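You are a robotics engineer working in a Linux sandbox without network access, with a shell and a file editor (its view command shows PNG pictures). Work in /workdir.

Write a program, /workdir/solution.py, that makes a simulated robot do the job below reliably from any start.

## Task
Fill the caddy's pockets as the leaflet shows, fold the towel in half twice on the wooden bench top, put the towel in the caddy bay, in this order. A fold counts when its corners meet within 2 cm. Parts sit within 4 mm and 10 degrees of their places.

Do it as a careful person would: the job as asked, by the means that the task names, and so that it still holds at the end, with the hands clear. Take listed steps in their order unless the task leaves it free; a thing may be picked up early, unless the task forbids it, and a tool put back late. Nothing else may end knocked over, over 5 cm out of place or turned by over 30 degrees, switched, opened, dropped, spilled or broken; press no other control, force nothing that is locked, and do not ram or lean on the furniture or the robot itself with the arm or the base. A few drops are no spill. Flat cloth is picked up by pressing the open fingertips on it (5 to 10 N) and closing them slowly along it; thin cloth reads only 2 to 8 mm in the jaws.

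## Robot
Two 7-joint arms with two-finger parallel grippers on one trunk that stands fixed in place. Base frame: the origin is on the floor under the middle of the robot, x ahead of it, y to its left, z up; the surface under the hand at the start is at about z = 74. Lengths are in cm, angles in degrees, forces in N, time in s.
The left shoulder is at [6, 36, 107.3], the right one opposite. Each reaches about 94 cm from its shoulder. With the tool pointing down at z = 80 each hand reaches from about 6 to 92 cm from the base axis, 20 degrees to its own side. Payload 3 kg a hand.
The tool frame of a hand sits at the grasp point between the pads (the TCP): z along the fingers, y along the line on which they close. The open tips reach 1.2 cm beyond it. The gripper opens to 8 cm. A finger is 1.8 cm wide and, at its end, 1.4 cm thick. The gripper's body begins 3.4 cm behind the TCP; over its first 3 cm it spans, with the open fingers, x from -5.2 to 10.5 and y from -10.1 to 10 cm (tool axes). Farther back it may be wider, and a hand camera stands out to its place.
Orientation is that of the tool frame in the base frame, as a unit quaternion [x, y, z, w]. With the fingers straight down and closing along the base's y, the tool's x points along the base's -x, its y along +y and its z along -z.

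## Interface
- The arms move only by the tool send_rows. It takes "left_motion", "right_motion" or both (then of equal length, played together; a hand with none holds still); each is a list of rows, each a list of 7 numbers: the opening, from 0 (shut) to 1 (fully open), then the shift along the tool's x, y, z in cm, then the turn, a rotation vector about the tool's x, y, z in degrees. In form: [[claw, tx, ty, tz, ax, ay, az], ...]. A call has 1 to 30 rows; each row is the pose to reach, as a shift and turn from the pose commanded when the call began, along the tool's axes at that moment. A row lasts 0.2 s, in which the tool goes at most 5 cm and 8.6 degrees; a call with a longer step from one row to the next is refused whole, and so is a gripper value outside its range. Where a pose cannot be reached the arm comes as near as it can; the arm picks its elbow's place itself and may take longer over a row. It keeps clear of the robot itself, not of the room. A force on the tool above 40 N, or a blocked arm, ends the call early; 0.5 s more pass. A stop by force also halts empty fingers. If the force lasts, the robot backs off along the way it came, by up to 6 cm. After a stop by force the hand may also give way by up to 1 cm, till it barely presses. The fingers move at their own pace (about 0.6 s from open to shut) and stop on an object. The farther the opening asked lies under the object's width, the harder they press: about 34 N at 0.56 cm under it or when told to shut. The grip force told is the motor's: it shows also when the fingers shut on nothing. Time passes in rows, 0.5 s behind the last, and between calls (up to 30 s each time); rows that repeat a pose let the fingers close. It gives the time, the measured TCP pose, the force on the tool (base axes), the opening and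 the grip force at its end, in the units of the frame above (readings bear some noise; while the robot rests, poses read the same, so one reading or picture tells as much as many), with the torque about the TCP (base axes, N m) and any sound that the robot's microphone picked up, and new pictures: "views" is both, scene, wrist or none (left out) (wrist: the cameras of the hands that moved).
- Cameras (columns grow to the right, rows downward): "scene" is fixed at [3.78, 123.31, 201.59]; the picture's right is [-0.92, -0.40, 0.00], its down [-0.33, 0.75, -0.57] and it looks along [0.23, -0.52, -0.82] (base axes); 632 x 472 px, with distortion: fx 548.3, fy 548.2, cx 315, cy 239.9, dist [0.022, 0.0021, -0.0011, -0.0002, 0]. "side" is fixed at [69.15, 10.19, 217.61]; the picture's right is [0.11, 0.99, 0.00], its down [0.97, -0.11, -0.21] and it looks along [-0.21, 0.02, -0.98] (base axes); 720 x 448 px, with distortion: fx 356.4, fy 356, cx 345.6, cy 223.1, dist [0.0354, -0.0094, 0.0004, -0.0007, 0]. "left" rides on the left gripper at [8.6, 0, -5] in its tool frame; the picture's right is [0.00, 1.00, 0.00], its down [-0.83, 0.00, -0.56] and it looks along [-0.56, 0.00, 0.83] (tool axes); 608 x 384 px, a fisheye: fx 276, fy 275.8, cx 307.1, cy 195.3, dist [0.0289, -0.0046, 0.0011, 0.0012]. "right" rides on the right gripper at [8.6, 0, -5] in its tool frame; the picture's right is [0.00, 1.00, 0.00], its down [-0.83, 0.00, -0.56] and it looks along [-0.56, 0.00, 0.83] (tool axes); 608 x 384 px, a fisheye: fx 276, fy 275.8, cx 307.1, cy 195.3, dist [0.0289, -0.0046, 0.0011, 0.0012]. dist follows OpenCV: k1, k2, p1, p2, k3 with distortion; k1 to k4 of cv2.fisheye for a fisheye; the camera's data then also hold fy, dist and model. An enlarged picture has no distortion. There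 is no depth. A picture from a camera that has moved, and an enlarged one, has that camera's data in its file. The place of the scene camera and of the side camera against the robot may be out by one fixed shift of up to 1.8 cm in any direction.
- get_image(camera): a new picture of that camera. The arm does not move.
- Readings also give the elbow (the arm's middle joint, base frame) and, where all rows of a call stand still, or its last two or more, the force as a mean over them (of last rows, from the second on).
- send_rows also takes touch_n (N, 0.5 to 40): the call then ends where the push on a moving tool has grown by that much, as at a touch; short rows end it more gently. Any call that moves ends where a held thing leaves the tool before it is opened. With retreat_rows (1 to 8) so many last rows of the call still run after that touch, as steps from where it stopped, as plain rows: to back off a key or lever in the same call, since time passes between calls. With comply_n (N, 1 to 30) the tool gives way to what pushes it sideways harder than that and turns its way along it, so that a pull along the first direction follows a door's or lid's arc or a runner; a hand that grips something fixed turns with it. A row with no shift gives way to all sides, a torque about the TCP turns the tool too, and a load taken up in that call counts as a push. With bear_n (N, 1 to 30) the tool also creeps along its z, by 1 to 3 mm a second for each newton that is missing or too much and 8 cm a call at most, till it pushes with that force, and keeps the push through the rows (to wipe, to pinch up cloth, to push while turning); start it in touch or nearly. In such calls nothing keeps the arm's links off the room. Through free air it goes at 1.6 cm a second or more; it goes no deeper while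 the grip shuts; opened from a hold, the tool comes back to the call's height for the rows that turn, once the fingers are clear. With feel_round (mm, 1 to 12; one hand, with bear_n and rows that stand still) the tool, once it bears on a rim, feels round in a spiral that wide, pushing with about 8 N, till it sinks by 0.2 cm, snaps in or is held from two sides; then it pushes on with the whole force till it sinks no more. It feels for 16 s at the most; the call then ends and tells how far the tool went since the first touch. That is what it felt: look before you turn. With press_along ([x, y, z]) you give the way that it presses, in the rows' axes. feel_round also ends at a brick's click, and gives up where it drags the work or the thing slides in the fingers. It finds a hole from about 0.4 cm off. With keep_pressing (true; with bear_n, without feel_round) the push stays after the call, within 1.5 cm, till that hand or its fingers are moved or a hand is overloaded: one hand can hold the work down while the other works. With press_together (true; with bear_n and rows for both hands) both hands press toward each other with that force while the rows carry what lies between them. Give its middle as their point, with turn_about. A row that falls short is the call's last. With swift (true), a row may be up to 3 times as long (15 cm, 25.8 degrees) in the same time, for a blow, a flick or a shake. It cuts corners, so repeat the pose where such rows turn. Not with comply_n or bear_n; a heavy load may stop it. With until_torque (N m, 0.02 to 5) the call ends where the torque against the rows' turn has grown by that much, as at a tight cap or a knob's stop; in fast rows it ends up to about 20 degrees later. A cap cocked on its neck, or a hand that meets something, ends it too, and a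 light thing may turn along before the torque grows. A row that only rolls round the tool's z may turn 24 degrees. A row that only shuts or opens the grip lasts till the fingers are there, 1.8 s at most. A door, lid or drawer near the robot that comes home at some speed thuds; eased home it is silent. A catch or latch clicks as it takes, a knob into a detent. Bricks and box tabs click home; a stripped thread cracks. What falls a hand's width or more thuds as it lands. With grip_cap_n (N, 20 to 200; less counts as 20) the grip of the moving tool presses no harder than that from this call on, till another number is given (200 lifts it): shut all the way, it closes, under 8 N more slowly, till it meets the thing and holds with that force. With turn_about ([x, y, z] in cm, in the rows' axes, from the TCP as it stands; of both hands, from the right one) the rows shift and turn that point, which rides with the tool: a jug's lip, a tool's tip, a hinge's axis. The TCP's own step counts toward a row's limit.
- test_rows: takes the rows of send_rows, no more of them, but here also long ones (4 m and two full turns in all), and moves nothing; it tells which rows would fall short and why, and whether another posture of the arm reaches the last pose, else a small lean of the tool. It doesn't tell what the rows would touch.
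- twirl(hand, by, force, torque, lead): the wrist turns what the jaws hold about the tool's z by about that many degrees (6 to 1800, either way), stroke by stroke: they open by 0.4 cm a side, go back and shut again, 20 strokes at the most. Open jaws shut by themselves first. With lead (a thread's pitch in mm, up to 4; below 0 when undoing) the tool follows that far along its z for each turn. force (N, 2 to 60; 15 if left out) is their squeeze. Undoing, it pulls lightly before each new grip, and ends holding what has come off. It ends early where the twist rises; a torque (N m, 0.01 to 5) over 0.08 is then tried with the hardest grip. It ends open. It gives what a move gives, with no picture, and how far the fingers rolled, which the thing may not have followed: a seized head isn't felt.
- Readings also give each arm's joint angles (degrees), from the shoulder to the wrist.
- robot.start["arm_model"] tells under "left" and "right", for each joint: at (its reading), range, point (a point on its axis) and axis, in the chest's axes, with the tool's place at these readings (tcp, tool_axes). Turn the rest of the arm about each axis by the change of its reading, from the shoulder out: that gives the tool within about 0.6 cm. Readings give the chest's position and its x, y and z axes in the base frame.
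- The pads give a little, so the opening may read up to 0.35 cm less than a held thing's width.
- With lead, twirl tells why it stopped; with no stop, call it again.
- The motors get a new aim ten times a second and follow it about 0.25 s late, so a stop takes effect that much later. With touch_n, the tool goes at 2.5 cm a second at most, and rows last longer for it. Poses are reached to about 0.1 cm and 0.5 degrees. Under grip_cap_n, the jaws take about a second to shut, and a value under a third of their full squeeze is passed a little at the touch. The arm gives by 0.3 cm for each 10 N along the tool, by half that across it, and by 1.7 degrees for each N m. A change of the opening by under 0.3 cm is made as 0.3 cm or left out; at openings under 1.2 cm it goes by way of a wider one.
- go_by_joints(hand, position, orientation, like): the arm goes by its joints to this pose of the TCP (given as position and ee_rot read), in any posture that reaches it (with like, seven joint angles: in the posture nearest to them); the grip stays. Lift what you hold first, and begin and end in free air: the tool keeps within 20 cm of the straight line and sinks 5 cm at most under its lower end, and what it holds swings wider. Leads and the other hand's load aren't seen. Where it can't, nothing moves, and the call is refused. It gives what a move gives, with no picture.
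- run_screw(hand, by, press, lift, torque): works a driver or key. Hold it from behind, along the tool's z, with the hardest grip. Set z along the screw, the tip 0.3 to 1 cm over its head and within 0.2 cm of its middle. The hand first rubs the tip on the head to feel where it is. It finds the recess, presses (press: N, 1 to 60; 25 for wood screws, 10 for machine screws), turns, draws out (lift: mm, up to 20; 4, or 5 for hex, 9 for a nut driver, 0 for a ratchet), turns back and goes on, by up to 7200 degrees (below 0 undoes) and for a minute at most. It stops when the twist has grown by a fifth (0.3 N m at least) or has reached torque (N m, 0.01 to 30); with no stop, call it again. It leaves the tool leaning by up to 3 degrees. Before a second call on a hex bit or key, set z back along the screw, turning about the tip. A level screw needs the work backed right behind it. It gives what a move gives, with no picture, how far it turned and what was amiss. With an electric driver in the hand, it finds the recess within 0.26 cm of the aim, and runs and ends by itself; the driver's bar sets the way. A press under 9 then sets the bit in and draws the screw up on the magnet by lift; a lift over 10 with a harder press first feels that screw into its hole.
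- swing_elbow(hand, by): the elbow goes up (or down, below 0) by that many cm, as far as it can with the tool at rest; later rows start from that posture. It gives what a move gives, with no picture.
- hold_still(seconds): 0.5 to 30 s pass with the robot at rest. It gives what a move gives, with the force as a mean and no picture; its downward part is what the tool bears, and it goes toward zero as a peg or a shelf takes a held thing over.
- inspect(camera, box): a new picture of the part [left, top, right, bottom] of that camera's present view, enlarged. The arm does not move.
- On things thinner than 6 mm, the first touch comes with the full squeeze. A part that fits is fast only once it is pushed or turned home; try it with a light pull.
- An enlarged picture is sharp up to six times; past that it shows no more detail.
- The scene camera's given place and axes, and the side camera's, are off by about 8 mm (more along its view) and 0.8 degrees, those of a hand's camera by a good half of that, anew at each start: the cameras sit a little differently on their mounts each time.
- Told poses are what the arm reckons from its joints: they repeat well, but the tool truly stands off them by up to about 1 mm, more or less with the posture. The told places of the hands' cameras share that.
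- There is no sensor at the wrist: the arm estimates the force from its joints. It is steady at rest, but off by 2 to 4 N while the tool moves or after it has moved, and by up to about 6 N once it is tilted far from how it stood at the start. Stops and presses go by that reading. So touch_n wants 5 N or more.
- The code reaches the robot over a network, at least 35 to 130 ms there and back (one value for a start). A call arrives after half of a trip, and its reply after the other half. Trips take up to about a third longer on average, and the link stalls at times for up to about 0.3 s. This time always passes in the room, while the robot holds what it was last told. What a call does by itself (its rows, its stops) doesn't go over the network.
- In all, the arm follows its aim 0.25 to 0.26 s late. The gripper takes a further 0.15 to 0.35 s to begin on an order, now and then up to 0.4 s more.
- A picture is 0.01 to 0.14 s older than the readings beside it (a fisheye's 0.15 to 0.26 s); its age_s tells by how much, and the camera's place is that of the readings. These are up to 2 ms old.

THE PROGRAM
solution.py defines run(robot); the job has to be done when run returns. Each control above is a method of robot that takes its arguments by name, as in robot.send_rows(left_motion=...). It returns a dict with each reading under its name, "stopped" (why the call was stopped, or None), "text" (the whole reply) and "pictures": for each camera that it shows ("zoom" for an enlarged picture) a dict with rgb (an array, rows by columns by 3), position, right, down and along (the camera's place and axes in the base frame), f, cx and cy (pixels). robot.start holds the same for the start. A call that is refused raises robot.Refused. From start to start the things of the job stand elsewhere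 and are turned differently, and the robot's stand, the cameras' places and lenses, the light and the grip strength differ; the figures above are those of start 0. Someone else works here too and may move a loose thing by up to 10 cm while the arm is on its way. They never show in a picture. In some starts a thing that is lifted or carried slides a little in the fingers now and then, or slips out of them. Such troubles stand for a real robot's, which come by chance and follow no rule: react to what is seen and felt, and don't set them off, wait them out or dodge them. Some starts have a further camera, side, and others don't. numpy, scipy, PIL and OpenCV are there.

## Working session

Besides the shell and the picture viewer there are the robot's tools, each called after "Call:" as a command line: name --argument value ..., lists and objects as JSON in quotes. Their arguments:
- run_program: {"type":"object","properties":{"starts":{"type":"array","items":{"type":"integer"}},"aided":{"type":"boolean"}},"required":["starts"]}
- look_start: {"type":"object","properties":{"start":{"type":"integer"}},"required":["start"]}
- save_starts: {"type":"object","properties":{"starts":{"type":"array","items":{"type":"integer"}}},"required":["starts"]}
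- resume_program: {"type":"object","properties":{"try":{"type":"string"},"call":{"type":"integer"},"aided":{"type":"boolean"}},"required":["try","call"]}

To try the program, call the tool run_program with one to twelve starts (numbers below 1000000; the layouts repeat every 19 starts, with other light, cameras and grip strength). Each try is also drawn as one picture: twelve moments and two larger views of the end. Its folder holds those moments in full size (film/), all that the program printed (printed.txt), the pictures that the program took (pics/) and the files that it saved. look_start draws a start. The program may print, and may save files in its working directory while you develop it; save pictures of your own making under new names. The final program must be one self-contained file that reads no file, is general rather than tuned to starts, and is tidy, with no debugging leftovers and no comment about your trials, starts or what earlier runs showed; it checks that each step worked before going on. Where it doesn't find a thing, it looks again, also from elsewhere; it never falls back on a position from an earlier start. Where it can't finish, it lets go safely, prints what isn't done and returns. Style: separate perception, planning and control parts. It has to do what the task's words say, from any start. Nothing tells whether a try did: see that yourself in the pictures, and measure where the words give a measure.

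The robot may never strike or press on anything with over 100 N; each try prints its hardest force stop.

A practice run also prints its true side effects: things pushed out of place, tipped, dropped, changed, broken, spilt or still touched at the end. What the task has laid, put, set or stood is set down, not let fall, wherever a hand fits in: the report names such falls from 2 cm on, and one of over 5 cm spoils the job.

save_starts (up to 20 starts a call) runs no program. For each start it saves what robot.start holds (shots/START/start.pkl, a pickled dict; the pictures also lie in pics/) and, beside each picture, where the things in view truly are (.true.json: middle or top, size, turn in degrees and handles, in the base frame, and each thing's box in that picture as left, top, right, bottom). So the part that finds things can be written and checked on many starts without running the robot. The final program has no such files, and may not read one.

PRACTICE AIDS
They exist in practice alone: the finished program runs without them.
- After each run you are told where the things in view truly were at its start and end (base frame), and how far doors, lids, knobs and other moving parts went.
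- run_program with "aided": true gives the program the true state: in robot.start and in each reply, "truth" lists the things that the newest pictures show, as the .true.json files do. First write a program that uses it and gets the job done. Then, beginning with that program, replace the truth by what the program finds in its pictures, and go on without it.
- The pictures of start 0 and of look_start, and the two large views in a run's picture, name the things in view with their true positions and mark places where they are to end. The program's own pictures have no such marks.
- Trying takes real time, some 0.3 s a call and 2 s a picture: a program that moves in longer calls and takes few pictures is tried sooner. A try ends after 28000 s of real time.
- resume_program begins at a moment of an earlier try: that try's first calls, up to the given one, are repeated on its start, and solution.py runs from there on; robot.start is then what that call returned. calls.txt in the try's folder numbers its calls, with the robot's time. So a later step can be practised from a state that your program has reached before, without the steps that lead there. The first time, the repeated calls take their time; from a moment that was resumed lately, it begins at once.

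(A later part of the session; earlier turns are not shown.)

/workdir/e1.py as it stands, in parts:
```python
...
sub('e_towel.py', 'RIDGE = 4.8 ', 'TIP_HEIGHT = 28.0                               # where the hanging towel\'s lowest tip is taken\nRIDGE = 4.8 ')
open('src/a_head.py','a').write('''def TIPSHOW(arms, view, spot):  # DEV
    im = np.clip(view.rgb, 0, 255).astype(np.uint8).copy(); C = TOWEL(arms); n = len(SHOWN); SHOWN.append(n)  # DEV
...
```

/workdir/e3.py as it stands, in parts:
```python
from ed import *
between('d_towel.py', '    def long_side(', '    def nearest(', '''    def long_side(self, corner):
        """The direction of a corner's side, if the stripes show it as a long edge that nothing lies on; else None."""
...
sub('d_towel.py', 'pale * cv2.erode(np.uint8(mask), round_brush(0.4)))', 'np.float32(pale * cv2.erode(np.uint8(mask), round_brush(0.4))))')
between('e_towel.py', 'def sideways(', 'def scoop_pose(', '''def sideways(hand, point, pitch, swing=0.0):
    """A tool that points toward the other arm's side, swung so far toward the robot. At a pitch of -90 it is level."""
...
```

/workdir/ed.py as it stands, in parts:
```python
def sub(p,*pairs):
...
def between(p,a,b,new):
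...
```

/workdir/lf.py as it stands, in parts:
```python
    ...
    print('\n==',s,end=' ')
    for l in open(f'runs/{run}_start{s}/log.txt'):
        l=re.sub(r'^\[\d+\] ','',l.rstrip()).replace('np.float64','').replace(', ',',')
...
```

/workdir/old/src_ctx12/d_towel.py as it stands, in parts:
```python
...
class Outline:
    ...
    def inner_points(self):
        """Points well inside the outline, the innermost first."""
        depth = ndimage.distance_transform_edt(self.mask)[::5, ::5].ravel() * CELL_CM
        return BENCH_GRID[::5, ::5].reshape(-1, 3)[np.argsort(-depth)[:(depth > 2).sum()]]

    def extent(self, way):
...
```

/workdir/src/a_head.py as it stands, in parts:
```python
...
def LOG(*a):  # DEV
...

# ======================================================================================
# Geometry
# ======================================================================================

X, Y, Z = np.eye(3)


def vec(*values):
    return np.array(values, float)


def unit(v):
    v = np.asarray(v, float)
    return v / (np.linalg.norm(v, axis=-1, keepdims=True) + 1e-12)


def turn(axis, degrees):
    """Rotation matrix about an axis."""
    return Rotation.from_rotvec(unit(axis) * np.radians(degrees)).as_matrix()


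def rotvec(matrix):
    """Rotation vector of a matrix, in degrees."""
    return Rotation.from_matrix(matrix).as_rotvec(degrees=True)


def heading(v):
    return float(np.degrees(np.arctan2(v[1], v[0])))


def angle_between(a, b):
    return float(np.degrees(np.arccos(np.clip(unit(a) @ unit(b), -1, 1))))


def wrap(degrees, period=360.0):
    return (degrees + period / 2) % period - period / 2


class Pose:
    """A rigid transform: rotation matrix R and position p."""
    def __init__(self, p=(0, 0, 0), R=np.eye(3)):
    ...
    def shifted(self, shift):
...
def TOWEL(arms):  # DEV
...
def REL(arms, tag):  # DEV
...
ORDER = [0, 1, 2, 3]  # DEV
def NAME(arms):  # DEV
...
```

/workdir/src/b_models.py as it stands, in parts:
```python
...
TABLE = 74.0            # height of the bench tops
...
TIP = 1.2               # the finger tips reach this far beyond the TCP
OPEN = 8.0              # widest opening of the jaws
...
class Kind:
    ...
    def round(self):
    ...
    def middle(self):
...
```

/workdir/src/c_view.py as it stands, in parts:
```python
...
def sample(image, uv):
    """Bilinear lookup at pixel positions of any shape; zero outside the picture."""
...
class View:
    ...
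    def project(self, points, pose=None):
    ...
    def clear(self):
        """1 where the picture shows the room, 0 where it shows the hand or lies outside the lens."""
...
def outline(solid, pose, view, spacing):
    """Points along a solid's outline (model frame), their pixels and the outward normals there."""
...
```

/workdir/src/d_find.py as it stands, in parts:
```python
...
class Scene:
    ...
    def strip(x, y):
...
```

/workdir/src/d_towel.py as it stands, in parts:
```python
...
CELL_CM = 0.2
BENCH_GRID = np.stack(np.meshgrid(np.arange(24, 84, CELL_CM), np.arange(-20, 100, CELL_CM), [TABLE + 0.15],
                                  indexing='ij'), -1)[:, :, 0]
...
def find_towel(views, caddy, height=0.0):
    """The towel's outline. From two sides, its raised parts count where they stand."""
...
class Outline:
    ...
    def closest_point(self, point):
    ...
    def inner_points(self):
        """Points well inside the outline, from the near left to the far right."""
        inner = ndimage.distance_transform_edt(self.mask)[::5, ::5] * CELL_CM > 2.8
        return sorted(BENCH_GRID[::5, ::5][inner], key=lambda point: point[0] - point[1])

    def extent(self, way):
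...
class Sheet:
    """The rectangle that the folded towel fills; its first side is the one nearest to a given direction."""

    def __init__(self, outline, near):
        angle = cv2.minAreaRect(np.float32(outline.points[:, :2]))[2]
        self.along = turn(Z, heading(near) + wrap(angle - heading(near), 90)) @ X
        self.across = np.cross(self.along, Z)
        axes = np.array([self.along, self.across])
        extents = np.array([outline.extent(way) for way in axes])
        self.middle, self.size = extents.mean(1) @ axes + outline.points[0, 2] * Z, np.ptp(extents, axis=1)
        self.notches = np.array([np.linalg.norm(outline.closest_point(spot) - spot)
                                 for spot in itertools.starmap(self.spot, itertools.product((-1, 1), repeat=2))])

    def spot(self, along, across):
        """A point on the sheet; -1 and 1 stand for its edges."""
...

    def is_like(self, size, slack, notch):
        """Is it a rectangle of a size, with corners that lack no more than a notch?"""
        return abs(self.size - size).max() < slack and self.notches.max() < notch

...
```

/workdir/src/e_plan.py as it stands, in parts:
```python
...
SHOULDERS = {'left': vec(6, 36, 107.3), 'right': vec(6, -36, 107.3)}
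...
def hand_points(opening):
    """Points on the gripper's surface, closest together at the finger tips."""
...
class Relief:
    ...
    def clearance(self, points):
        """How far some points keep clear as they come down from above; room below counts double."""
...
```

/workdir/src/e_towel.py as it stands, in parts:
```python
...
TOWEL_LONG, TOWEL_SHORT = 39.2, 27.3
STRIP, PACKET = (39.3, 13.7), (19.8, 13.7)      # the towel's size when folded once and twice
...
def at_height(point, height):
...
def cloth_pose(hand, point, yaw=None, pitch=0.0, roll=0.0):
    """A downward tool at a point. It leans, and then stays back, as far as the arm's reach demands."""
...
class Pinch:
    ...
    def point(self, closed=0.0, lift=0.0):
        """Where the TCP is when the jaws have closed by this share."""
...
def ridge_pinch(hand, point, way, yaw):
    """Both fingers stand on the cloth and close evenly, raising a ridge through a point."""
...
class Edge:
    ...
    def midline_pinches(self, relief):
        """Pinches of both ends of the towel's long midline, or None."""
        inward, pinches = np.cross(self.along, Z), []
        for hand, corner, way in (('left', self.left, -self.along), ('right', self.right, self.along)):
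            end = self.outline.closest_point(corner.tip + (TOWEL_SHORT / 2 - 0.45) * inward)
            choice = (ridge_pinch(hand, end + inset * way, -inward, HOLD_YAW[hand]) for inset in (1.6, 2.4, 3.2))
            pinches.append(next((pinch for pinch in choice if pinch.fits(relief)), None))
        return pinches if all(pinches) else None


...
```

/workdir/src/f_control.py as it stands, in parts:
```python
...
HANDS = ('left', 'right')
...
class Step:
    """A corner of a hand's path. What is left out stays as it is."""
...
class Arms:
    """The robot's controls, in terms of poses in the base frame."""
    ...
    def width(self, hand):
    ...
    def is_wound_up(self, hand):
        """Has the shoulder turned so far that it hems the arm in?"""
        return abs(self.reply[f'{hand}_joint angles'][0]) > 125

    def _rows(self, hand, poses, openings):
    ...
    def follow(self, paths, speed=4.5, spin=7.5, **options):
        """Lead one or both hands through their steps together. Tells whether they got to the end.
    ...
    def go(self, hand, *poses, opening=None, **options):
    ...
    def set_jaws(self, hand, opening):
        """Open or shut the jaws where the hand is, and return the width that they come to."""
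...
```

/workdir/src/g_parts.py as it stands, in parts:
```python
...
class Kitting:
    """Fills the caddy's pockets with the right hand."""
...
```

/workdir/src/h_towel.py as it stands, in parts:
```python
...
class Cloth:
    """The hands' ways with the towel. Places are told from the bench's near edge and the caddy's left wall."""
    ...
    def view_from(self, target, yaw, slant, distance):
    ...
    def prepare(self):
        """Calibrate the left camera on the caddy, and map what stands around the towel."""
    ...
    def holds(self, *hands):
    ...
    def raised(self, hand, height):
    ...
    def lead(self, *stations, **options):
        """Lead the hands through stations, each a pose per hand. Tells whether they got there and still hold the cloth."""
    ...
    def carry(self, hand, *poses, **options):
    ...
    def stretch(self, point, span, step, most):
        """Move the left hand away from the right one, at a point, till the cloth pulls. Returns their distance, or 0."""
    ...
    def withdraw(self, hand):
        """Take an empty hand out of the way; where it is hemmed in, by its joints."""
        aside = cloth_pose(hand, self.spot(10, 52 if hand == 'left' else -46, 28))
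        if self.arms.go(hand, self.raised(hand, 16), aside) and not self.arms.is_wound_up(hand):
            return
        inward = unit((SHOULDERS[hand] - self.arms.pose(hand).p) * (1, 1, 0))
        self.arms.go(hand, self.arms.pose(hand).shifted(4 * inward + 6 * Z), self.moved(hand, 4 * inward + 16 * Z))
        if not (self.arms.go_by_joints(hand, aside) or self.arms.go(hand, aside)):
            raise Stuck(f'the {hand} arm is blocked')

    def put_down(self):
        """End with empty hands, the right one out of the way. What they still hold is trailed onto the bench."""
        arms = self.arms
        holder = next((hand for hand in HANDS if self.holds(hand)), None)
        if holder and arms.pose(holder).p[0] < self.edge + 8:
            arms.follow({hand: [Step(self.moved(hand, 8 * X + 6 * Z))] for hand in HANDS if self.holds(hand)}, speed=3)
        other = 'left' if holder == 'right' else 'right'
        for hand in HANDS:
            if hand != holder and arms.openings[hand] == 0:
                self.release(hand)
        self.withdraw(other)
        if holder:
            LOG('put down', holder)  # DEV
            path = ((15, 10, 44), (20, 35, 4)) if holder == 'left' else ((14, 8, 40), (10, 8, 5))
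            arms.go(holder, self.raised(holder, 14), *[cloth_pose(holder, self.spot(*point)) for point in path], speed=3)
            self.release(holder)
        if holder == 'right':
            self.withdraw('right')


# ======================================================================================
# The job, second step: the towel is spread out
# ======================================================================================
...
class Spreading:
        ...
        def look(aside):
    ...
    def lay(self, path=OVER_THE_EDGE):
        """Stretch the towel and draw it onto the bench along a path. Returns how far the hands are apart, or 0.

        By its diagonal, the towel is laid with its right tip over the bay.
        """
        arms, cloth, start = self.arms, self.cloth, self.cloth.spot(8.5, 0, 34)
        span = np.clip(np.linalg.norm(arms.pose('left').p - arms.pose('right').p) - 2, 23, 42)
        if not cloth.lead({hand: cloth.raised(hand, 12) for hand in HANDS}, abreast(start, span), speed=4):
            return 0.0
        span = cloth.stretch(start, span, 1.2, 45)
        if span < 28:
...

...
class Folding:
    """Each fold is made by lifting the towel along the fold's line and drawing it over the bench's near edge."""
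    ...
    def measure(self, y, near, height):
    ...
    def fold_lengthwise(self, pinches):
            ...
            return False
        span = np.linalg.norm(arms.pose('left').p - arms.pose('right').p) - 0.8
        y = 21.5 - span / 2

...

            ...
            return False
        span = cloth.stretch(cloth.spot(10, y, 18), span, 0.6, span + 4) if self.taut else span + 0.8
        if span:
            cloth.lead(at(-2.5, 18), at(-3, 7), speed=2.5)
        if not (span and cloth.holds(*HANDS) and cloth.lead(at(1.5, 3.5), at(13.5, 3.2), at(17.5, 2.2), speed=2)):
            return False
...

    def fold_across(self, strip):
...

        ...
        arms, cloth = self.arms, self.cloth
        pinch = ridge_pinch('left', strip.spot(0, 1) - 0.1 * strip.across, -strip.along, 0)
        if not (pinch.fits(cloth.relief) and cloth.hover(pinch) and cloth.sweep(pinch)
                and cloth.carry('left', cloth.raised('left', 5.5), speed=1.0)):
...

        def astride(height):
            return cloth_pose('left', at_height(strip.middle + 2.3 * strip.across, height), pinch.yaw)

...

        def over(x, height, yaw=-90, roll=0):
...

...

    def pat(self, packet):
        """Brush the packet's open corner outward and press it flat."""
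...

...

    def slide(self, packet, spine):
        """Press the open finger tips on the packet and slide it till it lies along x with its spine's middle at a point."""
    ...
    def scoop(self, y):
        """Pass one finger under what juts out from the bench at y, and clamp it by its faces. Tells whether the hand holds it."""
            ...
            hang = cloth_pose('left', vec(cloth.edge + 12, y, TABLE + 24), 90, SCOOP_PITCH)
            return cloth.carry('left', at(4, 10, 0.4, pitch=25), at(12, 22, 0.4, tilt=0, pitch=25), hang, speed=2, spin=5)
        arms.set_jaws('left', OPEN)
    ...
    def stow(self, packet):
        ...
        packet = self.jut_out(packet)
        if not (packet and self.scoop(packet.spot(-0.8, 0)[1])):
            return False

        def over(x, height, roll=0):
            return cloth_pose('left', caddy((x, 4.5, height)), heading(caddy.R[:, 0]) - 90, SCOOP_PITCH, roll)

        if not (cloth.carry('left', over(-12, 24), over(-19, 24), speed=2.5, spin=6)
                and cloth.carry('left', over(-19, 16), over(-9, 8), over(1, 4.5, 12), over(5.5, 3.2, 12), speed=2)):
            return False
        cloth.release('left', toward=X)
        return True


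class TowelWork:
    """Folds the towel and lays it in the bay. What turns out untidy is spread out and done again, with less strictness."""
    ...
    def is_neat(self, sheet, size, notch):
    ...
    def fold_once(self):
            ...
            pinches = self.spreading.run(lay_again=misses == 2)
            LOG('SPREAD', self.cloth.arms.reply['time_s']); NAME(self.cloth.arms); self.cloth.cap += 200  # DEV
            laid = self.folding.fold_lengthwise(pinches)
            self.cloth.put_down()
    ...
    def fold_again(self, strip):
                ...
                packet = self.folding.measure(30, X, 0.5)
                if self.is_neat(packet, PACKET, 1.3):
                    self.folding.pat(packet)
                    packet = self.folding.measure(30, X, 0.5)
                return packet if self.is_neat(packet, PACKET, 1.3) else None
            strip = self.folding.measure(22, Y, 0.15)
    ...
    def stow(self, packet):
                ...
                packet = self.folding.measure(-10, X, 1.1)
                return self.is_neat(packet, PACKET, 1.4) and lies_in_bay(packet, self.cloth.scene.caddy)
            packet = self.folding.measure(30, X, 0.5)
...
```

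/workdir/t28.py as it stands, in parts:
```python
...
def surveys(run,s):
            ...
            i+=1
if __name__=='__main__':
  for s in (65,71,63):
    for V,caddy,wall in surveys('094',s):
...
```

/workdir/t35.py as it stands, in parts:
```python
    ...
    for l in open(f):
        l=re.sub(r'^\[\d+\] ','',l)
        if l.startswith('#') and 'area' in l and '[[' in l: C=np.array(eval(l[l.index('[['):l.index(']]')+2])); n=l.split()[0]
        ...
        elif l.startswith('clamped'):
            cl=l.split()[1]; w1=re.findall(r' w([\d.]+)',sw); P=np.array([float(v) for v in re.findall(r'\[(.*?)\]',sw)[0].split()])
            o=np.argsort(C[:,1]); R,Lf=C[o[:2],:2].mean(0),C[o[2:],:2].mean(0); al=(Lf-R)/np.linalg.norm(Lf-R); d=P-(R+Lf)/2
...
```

```bash
cd /workdir && cat > t36.py <<'E'
exec(open('t28.py').read().split("if __name__=='__main__':\n  for s")[0])
import re
rows=[];ims=[]
for run,ss in (('094',(63,64,69,70,71,73,75)),('100',(57,59,62,64,65,66,67,69,72,73,74))):
  for s in ss:
    L=[re.sub(r'^\[\d+\] ','',l) for l in open(f'runs/{run}_start{s}/log.txt')]
    ev=[];sw=None;last=None
    for i,l in enumerate(L):
        if l.startswith('sweep'): sw=l
        elif l.startswith('@ sheet'): last=l
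        elif l.startswith('clamped'):
            res=next(m for m in L[i:] if m.startswith('@ sheet'))
            ev.append((np.array([float(v) for v in re.findall(r'\[(.*?)\]',last)[0].split()]),np.array([float(v) for v in re.findall(r'\[(.*?)\]',sw)[0].split()]),re.findall(r' w([\d.]+)',sw)[0],re.search(r'max [\d.]+',res).group(0)))
    for V,caddy,wall in surveys(run,s):
        if len(V)<2: continue
        o=find_towel(V,caddy,0.15)
        if not 480<o.area<580: continue
        sh=Sheet(o,Y)
        for mid,P,w,r in ev:
            if np.linalg.norm(sh.middle[:2]-mid)<0.1:
                P=vec(*P,o.points[0,2]); loc=[(o.closest_point(P+k*sh.along)-P)@sh.across for k in (-2.4,0,2.4)]
                near=(o.closest_point(sh.spot(0,-1))-P)@sh.across
                # centre stripe along
                t=np.arange(-3,3.01,.05); prof=[]
                for a in (-2,-11):
                    c=sample(V[0].rgb,V[0].project(P+t[:,None,None]*sh.along+(a+np.arange(-1,1.1,.5))[:,None]*sh.across)); q=(c[...,1]/c[...,0]).mean(1); q=np.maximum(q-(q.min()+q.max())/2,0); prof.append((t*q).sum()/q.sum())
                rows.append((w,f'{run} {s} inset {np.round(loc,2)} near {near:.2f} stripe {np.round(prof,2)} {r}'))
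for r in sorted(rows): print(*r)
E
python t36.py
```

```text
0.19 100 57 inset [-0.36 -0.48 -0.48] near -13.29 stripe [0.26 0.74] max 3.6
0.27 100 72 inset [-0.69 -0.69 -0.69] near -13.81 stripe [0.24 0.29] max 1.7
0.28 100 62 inset [-0.51 -0.53 -0.47] near -13.41 stripe [0.51 0.14] max 12.3
0.29 100 64 inset [-0.23 -0.08 -0.13] near -13.26 stripe [-0.36 -0.62] max 1.7
0.3 100 66 inset [-0.7 -0.7 -0.5] near -13.81 stripe [0.33 0.36] max 2.6
0.31 094 73 inset [-0.19 -0.29 -0.21] near -13.50 stripe [0.2  0.28] max 1.7
0.31 094 73 inset [-0.46 -0.46 -0.46] near -13.79 stripe [ 0.34 -0.14] max 1.3
0.31 100 73 inset [-0.12 -0.09 -0.06] near -13.24 stripe [0.39 0.55] max 1.2
0.34 094 75 inset [-0.59 -0.6  -0.7 ] near -14.00 stripe [0.22 0.41] max 1.7
0.35 100 74 inset [-0.79 -0.83 -0.81] near -14.00 stripe [0.34 0.43] max 2.2
0.42 094 63 inset [-0.39 -0.41 -0.41] near -14.00 stripe [0.34 0.4 ] max 1.0
0.44 094 69 inset [-0.56 -0.61 -0.52] near -13.93 stripe [0.43 0.36] max 1.0
0.45 094 70 inset [-0.29 -0.38 -0.31] near -13.57 stripe [0.4  0.31] max 1.1
0.46 100 69 inset [-0.16 -0.17 -0.18] near -13.65 stripe [0.27 0.3 ] max 1.1
0.48 100 67 inset [-0.1 -0.1 -0.1] near -13.37 stripe [-0.21 -0.45] max 0.9
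0.49 094 71 inset [-0.04 -0.07 -0.1 ] near -13.47 stripe [0.61 0.48] max 1.4
0.5 100 59 inset [-0.   -0.02  0.12] near -13.13 stripe [-0.4   0.19] max 2.4
0.51 100 65 inset [-0.12 -0.11 -0.1 ] near -13.12 stripe [-0.27 -0.04] max 1.5
0.52 094 64 inset [-0.18 -0.2  -0.18] near -13.80 stripe [-0.28 -0.34] max 2.2
```

```bash
cd /workdir && sed -n '/REDO/,$p' runs/100_start57/log.txt | grep -v "tips\|^\[[0-9]*\] #" | cut -c1-700; sed -n '/REDO/,$p' runs/100_start66/log.txt | grep -v "tips\|^\[[0-9]*\] #" | cut -c1-700; ls runs/100_start57/film
```

```text
[778] REDO
[784] caddy [0.01 0.03 0.  ] 0.69
[793] round 294.7 None 0
[817] sweep left [38. 57.] yaw -90 lean 0 w0.41
[903] took right 0.24 length 35.7 [0.8, -10.4, 5.7]
[1003] took left 0.27 length 35.9 [1.7, 0.1, 0.3]
[1107] took right 0.0 length 35.0 [-1.2, -10.9, 1.8]
[1198] took right 1.24 length 35.4 [-0.7, -8.7, 6.0]
[1298] took left 0.0 length 35.4 [0.6, -0.1, -1.9]
[1389] took left 0.0 length 35.6 [0.3, -0.8, -2.4]
[1410] put down right
[1417]    SHORT [[49.24, 40.05]] [<[40.44 31.23 79.  ] yaw -90.0 z [-0.  0. -1.]>] ight_joint angles: [-82.6, -12.4, 133.5, 89.5, 23.6, 48.5, -27.8] | right_elbow: [10.3, -23.01, 137.0] | right hand out of reach, approached as far as the arm can: row 6 (row 6: the arm would meet the other arm; short by 1.4 cm and 3.0 degrees) | right joints allow a turn about the tool's z of: [160.0, -160.0] | chest position: [0.01, 0.01, 107.32] | chest axes: [[1.0, 0.0, -0.0001], [0.0, 1.0, -0.0001], [0.0001, 0.0001, 1.0]]
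[1424]    SHORT [[9.42, 14.57]] [<[ 41.6   24.99 136.55] yaw -107.3 z [ 0.19  0.32 -0.93]>] ip_force: 0.2 | right_joint angles: [-82.6, -12.4, 133.5, 89.4, 23.6, 48.6, -27.7] | right_elbow: [10.3, -23.01, 136.88] | right hand out of reach, approached as far as the arm can: row 1 (row 1: the arm would meet the other arm; short by 0.6 cm and 7.0 degrees) | right joints allow a turn about the tool's z of: [160.0, -160.0] | chest position: [0.0, 0.0, 107.32] | chest axes: [[1.0, 0.0, 0.0], [0.0, 1.0, 0.0], [0.0, 0.0, 1.0]]
[1441] round 502.9 None 0
[1473] sweep left [48.96 35.96] yaw -40 lean 2 w0.43
[1587] took right 0.24 length 37.1 [1.4, 0.0, 0.1]
[1698] took left 0.19 length 40.8 [0.9, 0.1, -1.6]
[1769] stretched [(43.8, -0.1), (45.0, -0.4), (46.2, 0.1)] 13 0.19 0.24
[1809] STUCK time cap
[826] REDO
[831] caddy [ 0.02 -0.2   0.  ] 0.81
[838] round 315.2 None 0
[871] sweep left [39. 70.] yaw -90 lean 0 w0.53
[951] took right 0.19 length 38.2 [0.9, -0.1, -1.9]
[1003] stretched [(43.1, -1.4), (44.3, 0.1), (45.5, 2.4)] 14 0.23 0.19
[1042] choice [(39.7,57.0 a93 s21/11)]
[1071] sweep left [39.63 57.01] yaw -98 lean 2 w0.27
[1097] stretched [(33.3, -0.4), (34.5, -0.3), (35.7, 2.8)] 4 0.27 0.19
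[1144] round 421.7 ((36.4,78.7 a94 s23/39), (32.0,39.5 a88 s39/22)) 2
[1148]    SHORT [[1.12, 0.41]] [<[34.11 40.47 89.45] yaw -99.0 z [ 0.03  0.08 -1.  ]>] p_force: 0.1 | right_joint angles: [-101.9, -60.3, 163.4, 52.9, 16.0, 63.8, -17.6] | right_elbow: [14.79, -5.81, 116.13] | right hand out of reach, approached as far as the arm can: row 14 (row 14: the arm would meet the other arm; short by 1.1 cm and 0.0 degrees) | right joints allow a turn about the tool's z of: [0.0, -190.0] | chest position: [0.0, 0.0, 107.29] | chest axes: [[1.0, 0.0, 0.0], [0.0, 1.0, 0.0], [0.0, 0.0, 1.0]]
[1160] round 437.8 ((36.3,78.7 a93 s23/39), (32.3,39.5 a90 s39/22)) 2
[1181] sweep right [32.3  41.01] yaw 81 lean 12 w0.27
[1217] sweep left [34.89 76.98] yaw -125 lean 2 w0.27
[1237] stretched [(34.4, 0.8), (35.6, 2.2), (36.8, 4.8)] 4 0.27 0.27
[1284] round 485.3 None 2
[1305] sweep left [32.06 38.  ] yaw -5 lean 8 w0.65
[1393] took right 0.19 length 41.6 [2.6, 0.7, 2.3]
[1452] stretched [(43.3, 1.1), (44.5, 1.1), (45.7, 1.4)] 12 0.23 0.19
[1484] STUCK time cap
00_0s.png
01_29s.png
02_56s.png
03_88s.png
04_113s.png
05_143s.png
06_182s.png
07_240s.png
08_306s.png
09_404s.png
10_507s.png
11_598s.png
```

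```bash
cd /workdir
sed -n '/def hang_by_diagonal/,/def lay(/p' src/h_towel.py; cat ed.py mk.sh build.py; grep -n "def viewpoint" -A12 src/e_plan.py
```

```text
    def hang_by_diagonal(self):
        """Pass the towel from hand to hand by its lowest tip, until they hold opposite corners. Tells whether they do."""
        arms, cloth = self.arms, self.cloth
        holder, hand = HANDS
        for attempt in range(6):
            tip = self.locate_tip(hand, holder, -30 * (attempt % 2))
            if not cloth.holds(holder):
                return False
            if tip is None or not self.take_tip(hand, tip):
                continue
            length = np.linalg.norm(tip - arms.pose(holder).p)
            point = at_height(tip, 54)
            if not cloth.lead({'right': sideways('right', point, -45), 'left': sideways('left', point + 0.8 * length * Y, -45)}, speed=3):
                return False
            if length > 38 or attempt > 3:
                return True
            arms.follow({holder: [Step(opening=OPEN, rows=3), Step(rows=2), Step(arms.pose(holder) @ Pose(-12 * Z))]})
            holder, hand = hand, holder
        return False

    def lay(self, path=OVER_THE_EDGE):
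def sub(p,*pairs):
    p='/workdir/src/'+p; s=open(p).read()
    for a,b in zip(pairs[::2],pairs[1::2]):
        assert a in s,(p,a); s=s.replace(a,b)
    open(p,'w').write(s)
def between(p,a,b,new):
    p='/workdir/src/'+p; s=open(p).read(); i=s.index(a); j=s.index(b,i) if b else len(s); open(p,'w').write(s[:i]+new+s[j:])
cat r_t1.py r_x.py > r_run.py; python build.py r_run.py; echo 0 > variant.txt
import glob,sys
final='final' in sys.argv
extra=[a for a in sys.argv[1:] if a.endswith('.py')]
files=sorted(glob.glob('/workdir/src/*.py'))
if extra: files=files[:-1]+extra
s=''.join(open(f).read() for f in files)
if final: s=''.join(l for l in s.splitlines(True) if not l.rstrip().endswith('# DEV'))
compile(s,'solution.py','exec'); open('/workdir/solution.py','w').write(s); print(len(s.splitlines()),'lines')
49:def viewpoint(hand, target, yaw, slant, distance):
50-    """The tool pose whose camera looks at a point along a heading, slanted so far from the vertical."""
51-    middle = middle_yaw(hand, target)
52-    R = tool_turn(middle + np.clip(wrap(yaw - middle), -140, 140), 34 - slant)
53-    return Pose(target - R @ (distance * vec(-0.559, 0, 0.829) + vec(8.6, 0, -5)), R)
54-
55-
56-def box_surface(low, high, spacing):
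57-    axes = [np.linspace(a, b, int(np.ceil((b - a) / spacing)) + 1) for a, b in zip(low, high)]
58-    points = np.stack(np.meshgrid(*axes), -1).reshape(-1, 3)
59-    return points[(np.isclose(points, low) | np.isclose(points, high)).any(1)]
60-
61-
```

```bash
cd /workdir && cat > e4.py <<'E'
from ed import *
sub('e_towel.py', "(TOWEL_SHORT / 2 - 0.45) * inward", "(TOWEL_SHORT / 2 - 0.05) * inward")
sub('d_towel.py',
'''        """Points well inside the outline, from the near left to the far right."""
        inner = ndimage.distance_transform_edt(self.mask)[::5, ::5] * CELL_CM > 2.8
        return sorted(BENCH_GRID[::5, ::5][inner], key=lambda point: point[0] - point[1])
''','''        """Points well inside the outline, the innermost first."""
        depth = ndimage.distance_transform_edt(self.mask)[::5, ::5] * CELL_CM
        return BENCH_GRID[::5, ::5][depth > 2.8][np.argsort(-depth[depth > 2.8])]
''',
'''    def __init__(self, outline, near):
        angle''','''    def __init__(self, outline, near):
        self.outline = outline
        angle''',
'''        self.notches = np.array([np.linalg.norm(outline.closest_point(spot) - spot)
                                 for spot in itertools.starmap(self.spot, itertools.product((-1, 1), repeat=2))])
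''','''        self.notches = np.array([np.linalg.norm(self.rim(*signs) - self.spot(*signs))
                                 for signs in itertools.product((-1, 1), repeat=2)])
''',
'''    def is_like(self''','''    def rim(self, along, across):
        """Where the towel's outline comes nearest to a point on the sheet."""
        return self.outline.closest_point(self.spot(along, across))

    def is_like(self''')
sub('f_control.py', '''        return abs(self.reply[f'{hand}_joint angles'][0]) > 125
''','''        swing, _, twist = self.reply[f'{hand}_joint angles'][:3]
        return max(abs(swing), abs(twist)) > 100
''')
between('h_towel.py','    def pat(self','    def slide(self','')
sub('h_towel.py',
'''        if holder == 'right':
            self.withdraw('right')
''','''        if holder == 'right':
            self.withdraw('right')
        LOG('joints', *[arms.reply[f'{hand}_joint angles'][:4] for hand in HANDS])  # DEV
        if arms.is_wound_up('left'):
            self.withdraw('left')
''',
'''        inward = unit((SHOULDERS[hand]''','''        LOG('by joints', hand, self.arms.reply[f'{hand}_joint angles'])  # DEV
        inward = unit((SHOULDERS[hand]''',
'''        for attempt in range(6):
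            tip = self.locate''','''        for attempt in range(5):
            tip = self.locate''',
"if length > 38 or attempt > 3:","if length > 38 or hand == 'left' or attempt > 2:",
'''        span = cloth.stretch(cloth.spot(10, y, 18), span, 0.6, span + 4) if self.taut else span + 0.8
        if span:
            cloth.lead(at(-2.5, 18), at(-3, 7), speed=2.5)
        if not (span and cloth.holds(*HANDS) and''','''        cloth.lead(at(-2.5, 18), at(-3, 7), speed=2.5)
        if not (cloth.holds(*HANDS) and''',
"arms.pose('right').p) - 0.8\n","arms.pose('right').p)\n",
'''        pinch = ridge_pinch('left', strip.spot(0, 1) - 0.1 * strip.across, -strip.along, 0)
''','''        crease = strip.middle + strip.across * ((strip.rim(0, 1) - strip.middle) @ strip.across)
        pinch = ridge_pinch('left', crease - 0.1 * strip.across, -strip.along, 0)
''',
"at_height(strip.middle + 2.3 * strip.across, height)","at_height(crease - 4.4 * strip.across, height)",
'''                if self.is_neat(packet, PACKET, 1.3):
                    self.folding.pat(packet)
                    packet = self.folding.measure(30, X, 0.5)
''','''                HOOK('bench', self, packet)  # DEV
''',
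'''                return self.is_neat(packet, PACKET, 1.4) and lies''','''                HOOK('bay', self, packet)  # DEV
                return self.is_neat(packet, PACKET, 1.4) and lies''',
'''NAME(self.cloth.arms); self.cloth.cap += 200  # DEV
''','''NAME(self.cloth.arms); pinches = HOOK('flat', self, pinches) or pinches  # DEV
''',
'''            return cloth.carry('left', at(4, 10, 0.4, pitch=25), at(12''','''            arms.look('left'); REL(arms, 'clamp')  # DEV
            return cloth.carry('left', at(-0.2, 4, 0.4, pitch=20), at(4, 10, 0.4, pitch=25), at(12''',
"self.scoop(packet.spot(-0.8, 0)[1])):\n            return False\n","self.scoop(packet.spot(-0.8, -self.aside)[1])):\n            return False\n        cloth.arms.look('left'); REL(cloth.arms, 'hang')  # DEV\n",
"caddy((x, 4.5, height))","caddy((x, 4.5 - 6.85 * self.aside, height))",
'''        if not (cloth.carry('left', over(-12, 24), over(-19, 24), speed=2.5, spin=6)
                and cloth.carry('left', over(-19, 16), over(-9, 8), over(1, 4.5, 12), over(5.5, 3.2, 12), speed=2)):
            return False
''','''        if not (cloth.carry('left', over(-12, 24), over(-19, 24), speed=2.5, spin=6)
                and not (cloth.arms.look('left') and REL(cloth.arms, 'turned'))  # DEV
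                and cloth.carry('left', over(-19, 16), over(-9, 9.5), over(3, 6.5, 12), over(5.5, 3.2, 12), speed=2)):
            return False
        cloth.arms.look('left'); REL(cloth.arms, 'down')  # DEV
''')
open('src/z_run.py','w').write('''

# ======================================================================================
# The job as a whole
# ======================================================================================

def clear_off(arms):
    """Lower what a hand still holds till it rests, let go, and lift both hands clear."""
    for hand in HANDS:
        if arms.openings[hand] == 0 and arms.width(hand) > 0.06:
            pose = arms.pose(hand)
            arms.go(hand, Pose(at_height(pose.p, 3), pose.R), speed=1, touch_n=6)
        arms.set_jaws(hand, min(arms.width(hand) + 2, OPEN))
        pose = arms.pose(hand)
        arms.go(hand, pose.shifted(Z * max(TABLE + 20 - pose.p[2], 0)), speed=3)


def run(robot):
    arms = Arms(robot)
    undone = ['the pockets are not filled', 'the towel does not lie neatly folded in the bay']
    try:
        kitting = Kitting(arms)
        undone[:1] = [f'the {name} is not in its pocket' for name in kitting.run()]
        LOG('PARTS', undone[:-1], arms.reply['time_s'])  # DEV
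        cloth = Cloth(arms, kitting.scene)
        cloth.prepare()
        HOOK('prepared', cloth)  # DEV
        if TowelWork(cloth).run():
            undone.pop()
    except Stuck as reason:
        LOG('STUCK', reason)  # DEV
        print(f'Stopped: {reason}.')
        clear_off(arms)
    except Exception: LOG(__import__('traceback').format_exc())  # DEV
    LOG('RESULT', undone, arms.reply['time_s'])  # DEV
    print(f"Not done: {'; '.join(undone)}." if undone else 'Done.')
''')
open('src/a_head.py','a').write('''def HOOK(*a): return None  # DEV
''')
E
python e4.py
cat > r_x.py <<'E'
N = int(os.getcwd().split('start')[-1]) if 'start' in os.getcwd() else 0
COUNT = {}
class Forced(Exception): pass
def closeups(cloth, tag, target, views):
    for i, (yaw, slant, dist) in enumerate(views):
        v = cloth.view_from(target, yaw, slant, dist)
        pickle.dump((v.raw, v.told.p, v.told.R, v.tool.p, v.tool.R, v.opening, target, TOWEL(cloth.arms)[ORDER] if TOWEL(cloth.arms) is not None else None, cloth.scene.caddy.p, cloth.scene.caddy.R), open(f'c_{tag}_{i}.pkl', 'wb'))
def iron(cloth, tip, outward):
    arms = cloth.arms
    for yaw in (0, -45, 45, -90):
        at = lambda inside, height: cloth_pose('left', at_height(tip - inside * outward, TIP + height), yaw)
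        if cloth.relief.clearance(at(0.5, 0.6)(hand_points(0))) > 0.2: break
    else: return LOG('no room to iron')
    arms.go('left', cloth.raised('left', 12), at(4.5, 9), at(4.5, 2), opening=0.0)
    if arms.go('left', at(4, 0.7), at(0.6, 0.7), speed=0.8): arms.follow({'left': [Step(rows=14)]}, bear_n=5)
    arms.go('left', cloth.raised('left', 9), speed=2)
def HOOK(kind, w, thing=None):
    n = COUNT[kind] = COUNT.get(kind, 0) + 1
    if kind == 'prepared':
        f = w; arms, scene = f.arms, f.scene; f.cap = arms.reply['time_s'] + 560; arms.wall = f.wall; Folding.aside = 0.33 * (N % 2)
        pickle.dump((scene.caddy.p, scene.caddy.R, scene.leaflet and scene.leaflet.p, scene.bare, scene.clutter, f.wall, {h: (m.error, m.gain) for h, m in arms.mounts.items()}), open('state.pkl', 'wb'))
        return
    cloth = w.cloth; arms = cloth.arms
    if kind == 'flat':
        C = TOWEL(arms)
        if C is None: return
        C = C[ORDER]; todo = [i for i in (1, 2) if 0.8 < C[i, 2] - 74]
        for i in todo:
            out = unit(X + (Y if i == 1 else -Y)); iron(cloth, C[i] + 0.4 * out, out)
        if todo:
            LOG('IRONED'); pinches = w.spreading.run(); NAME(arms); return pinches
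    elif thing is not None and abs(thing.size - PACKET).max() < 1.5:
        if kind == 'bench': closeups(cloth, f'bench{n}', thing.spot(-1, -1), [(150, 55, 26), (100, 55, 26), (-100, 55, 26)])
        else: closeups(cloth, f'bay{n}', thing.spot(1, 1), [(-10, 50, 27), (-80, 55, 27)])
        cloth.arms.go('left', cloth.raised('left', 22))
        if n == 1 and N % 4 == (0 if kind == 'bench' else 1) and arms.reply['time_s'] < cloth.cap - 170:
            LOG('FORCED'); thing.size = thing.size + 3
E
cat > mkfull.sh <<'E'
cat src/z_run.py r_x.py > r_run.py; python build.py r_run.py
E
sh mkfull.sh; grep -n "def middle_yaw" -A6 src/e_plan.py; grep -n "def tool_turn" -A8 src/*.py; grep -n "def height_under" -A14 src/*.py
```

```text
2703 lines
18:def middle_yaw(hand, point):
19-    return heading(point - SHOULDERS[hand]) + WRIST_MIDDLE[hand]
20-
21-
22-def yaw_and_lean(hand, pose):
23-    """A tool's yaw, unwound to lie within the wrist's travel, and its lean as a rotation vector."""
24-    along = pose.R[:, 2]
src/e_plan.py:13:def tool_turn(yaw=0.0, pitch=0.0):
src/e_plan.py-14-    """A downward tool. At yaw 0 its camera is on the -x side; a positive pitch raises the camera."""
src/e_plan.py-15-    return turn(Z, yaw) @ turn(Y, pitch) @ DOWN
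src/e_plan.py-16-
src/e_plan.py-17-
src/e_plan.py-18-def middle_yaw(hand, point):
src/e_plan.py-19-    return heading(point - SHOULDERS[hand]) + WRIST_MIDDLE[hand]
src/e_plan.py-20-
src/e_plan.py-21-
src/d_find.py:74:    def height_under(self, points):
src/d_find.py-75-        """The height of the highest surface under some points."""
src/d_find.py-76-        heights = [TABLE]
src/d_find.py-77-        for solid, pose in self.fixtures():
src/d_find.py-78-            local, low, high = pose.inv()(points)[:, :2], solid.corners.min(0), solid.corners.max(0)
src/d_find.py-79-            if ((local > low[:2]) & (local < high[:2])).all(1).any():
src/d_find.py-80-                heights.append(TABLE + high[2])
src/d_find.py-81-        return max(heights)
src/d_find.py-82-
src/d_find.py-83-
src/d_find.py-84-def slid(pose, x, pivot):
src/d_find.py-85-    """A pose shifted by x[:2] in the level plane and turned by x[2] (radians) about an upright axis."""
src/d_find.py-86-    spin = turn(Z, np.degrees(x[2]))
src/d_find.py-87-    return Pose(pivot + spin @ (pose.p - pivot) + (x[0], x[1], 0), spin @ pose.R)
src/d_find.py-88-
```

```bash
cd /workdir && sed -i 's/\[(150, 55, 26), (100, 55, 26), (-100, 55, 26)\]/[(-150, 55, 26), (90, 55, 26), (130, 58, 27)]/' r_x.py && sh mkfull.sh && python -c "
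import solution" && python -m pyflakes solution.py 2>/dev/null | head; sed -n '/def fold_lengthwise/,/def fold_across/p' src/h_towel.py
```

```text
2703 lines
    def fold_lengthwise(self, pinches):
        """Make the first fold with both hands. Tells whether the towel was laid down."""
        arms, cloth = self.arms, self.cloth
        if not (all(cloth.hover(pinch) for pinch in pinches) and cloth.sweep(*pinches)):
            cloth.release(*HANDS)
            return False
        span = np.linalg.norm(arms.pose('left').p - arms.pose('right').p)
        y = 21.5 - span / 2

        def at(x, height):
            return abreast(cloth.spot(x, y, height), span)

        if not cloth.lead({hand: cloth.raised(hand, 8) for hand in HANDS}, at(10, 18), speed=3):
            return False
        cloth.lead(at(-2.5, 18), at(-3, 7), speed=2.5)
        if not (cloth.holds(*HANDS) and cloth.lead(at(1.5, 3.5), at(13.5, 3.2), at(17.5, 2.2), speed=2)):
            return False
        cloth.release(*HANDS, toward=X)
        return True

    def fold_across(self, strip):
```

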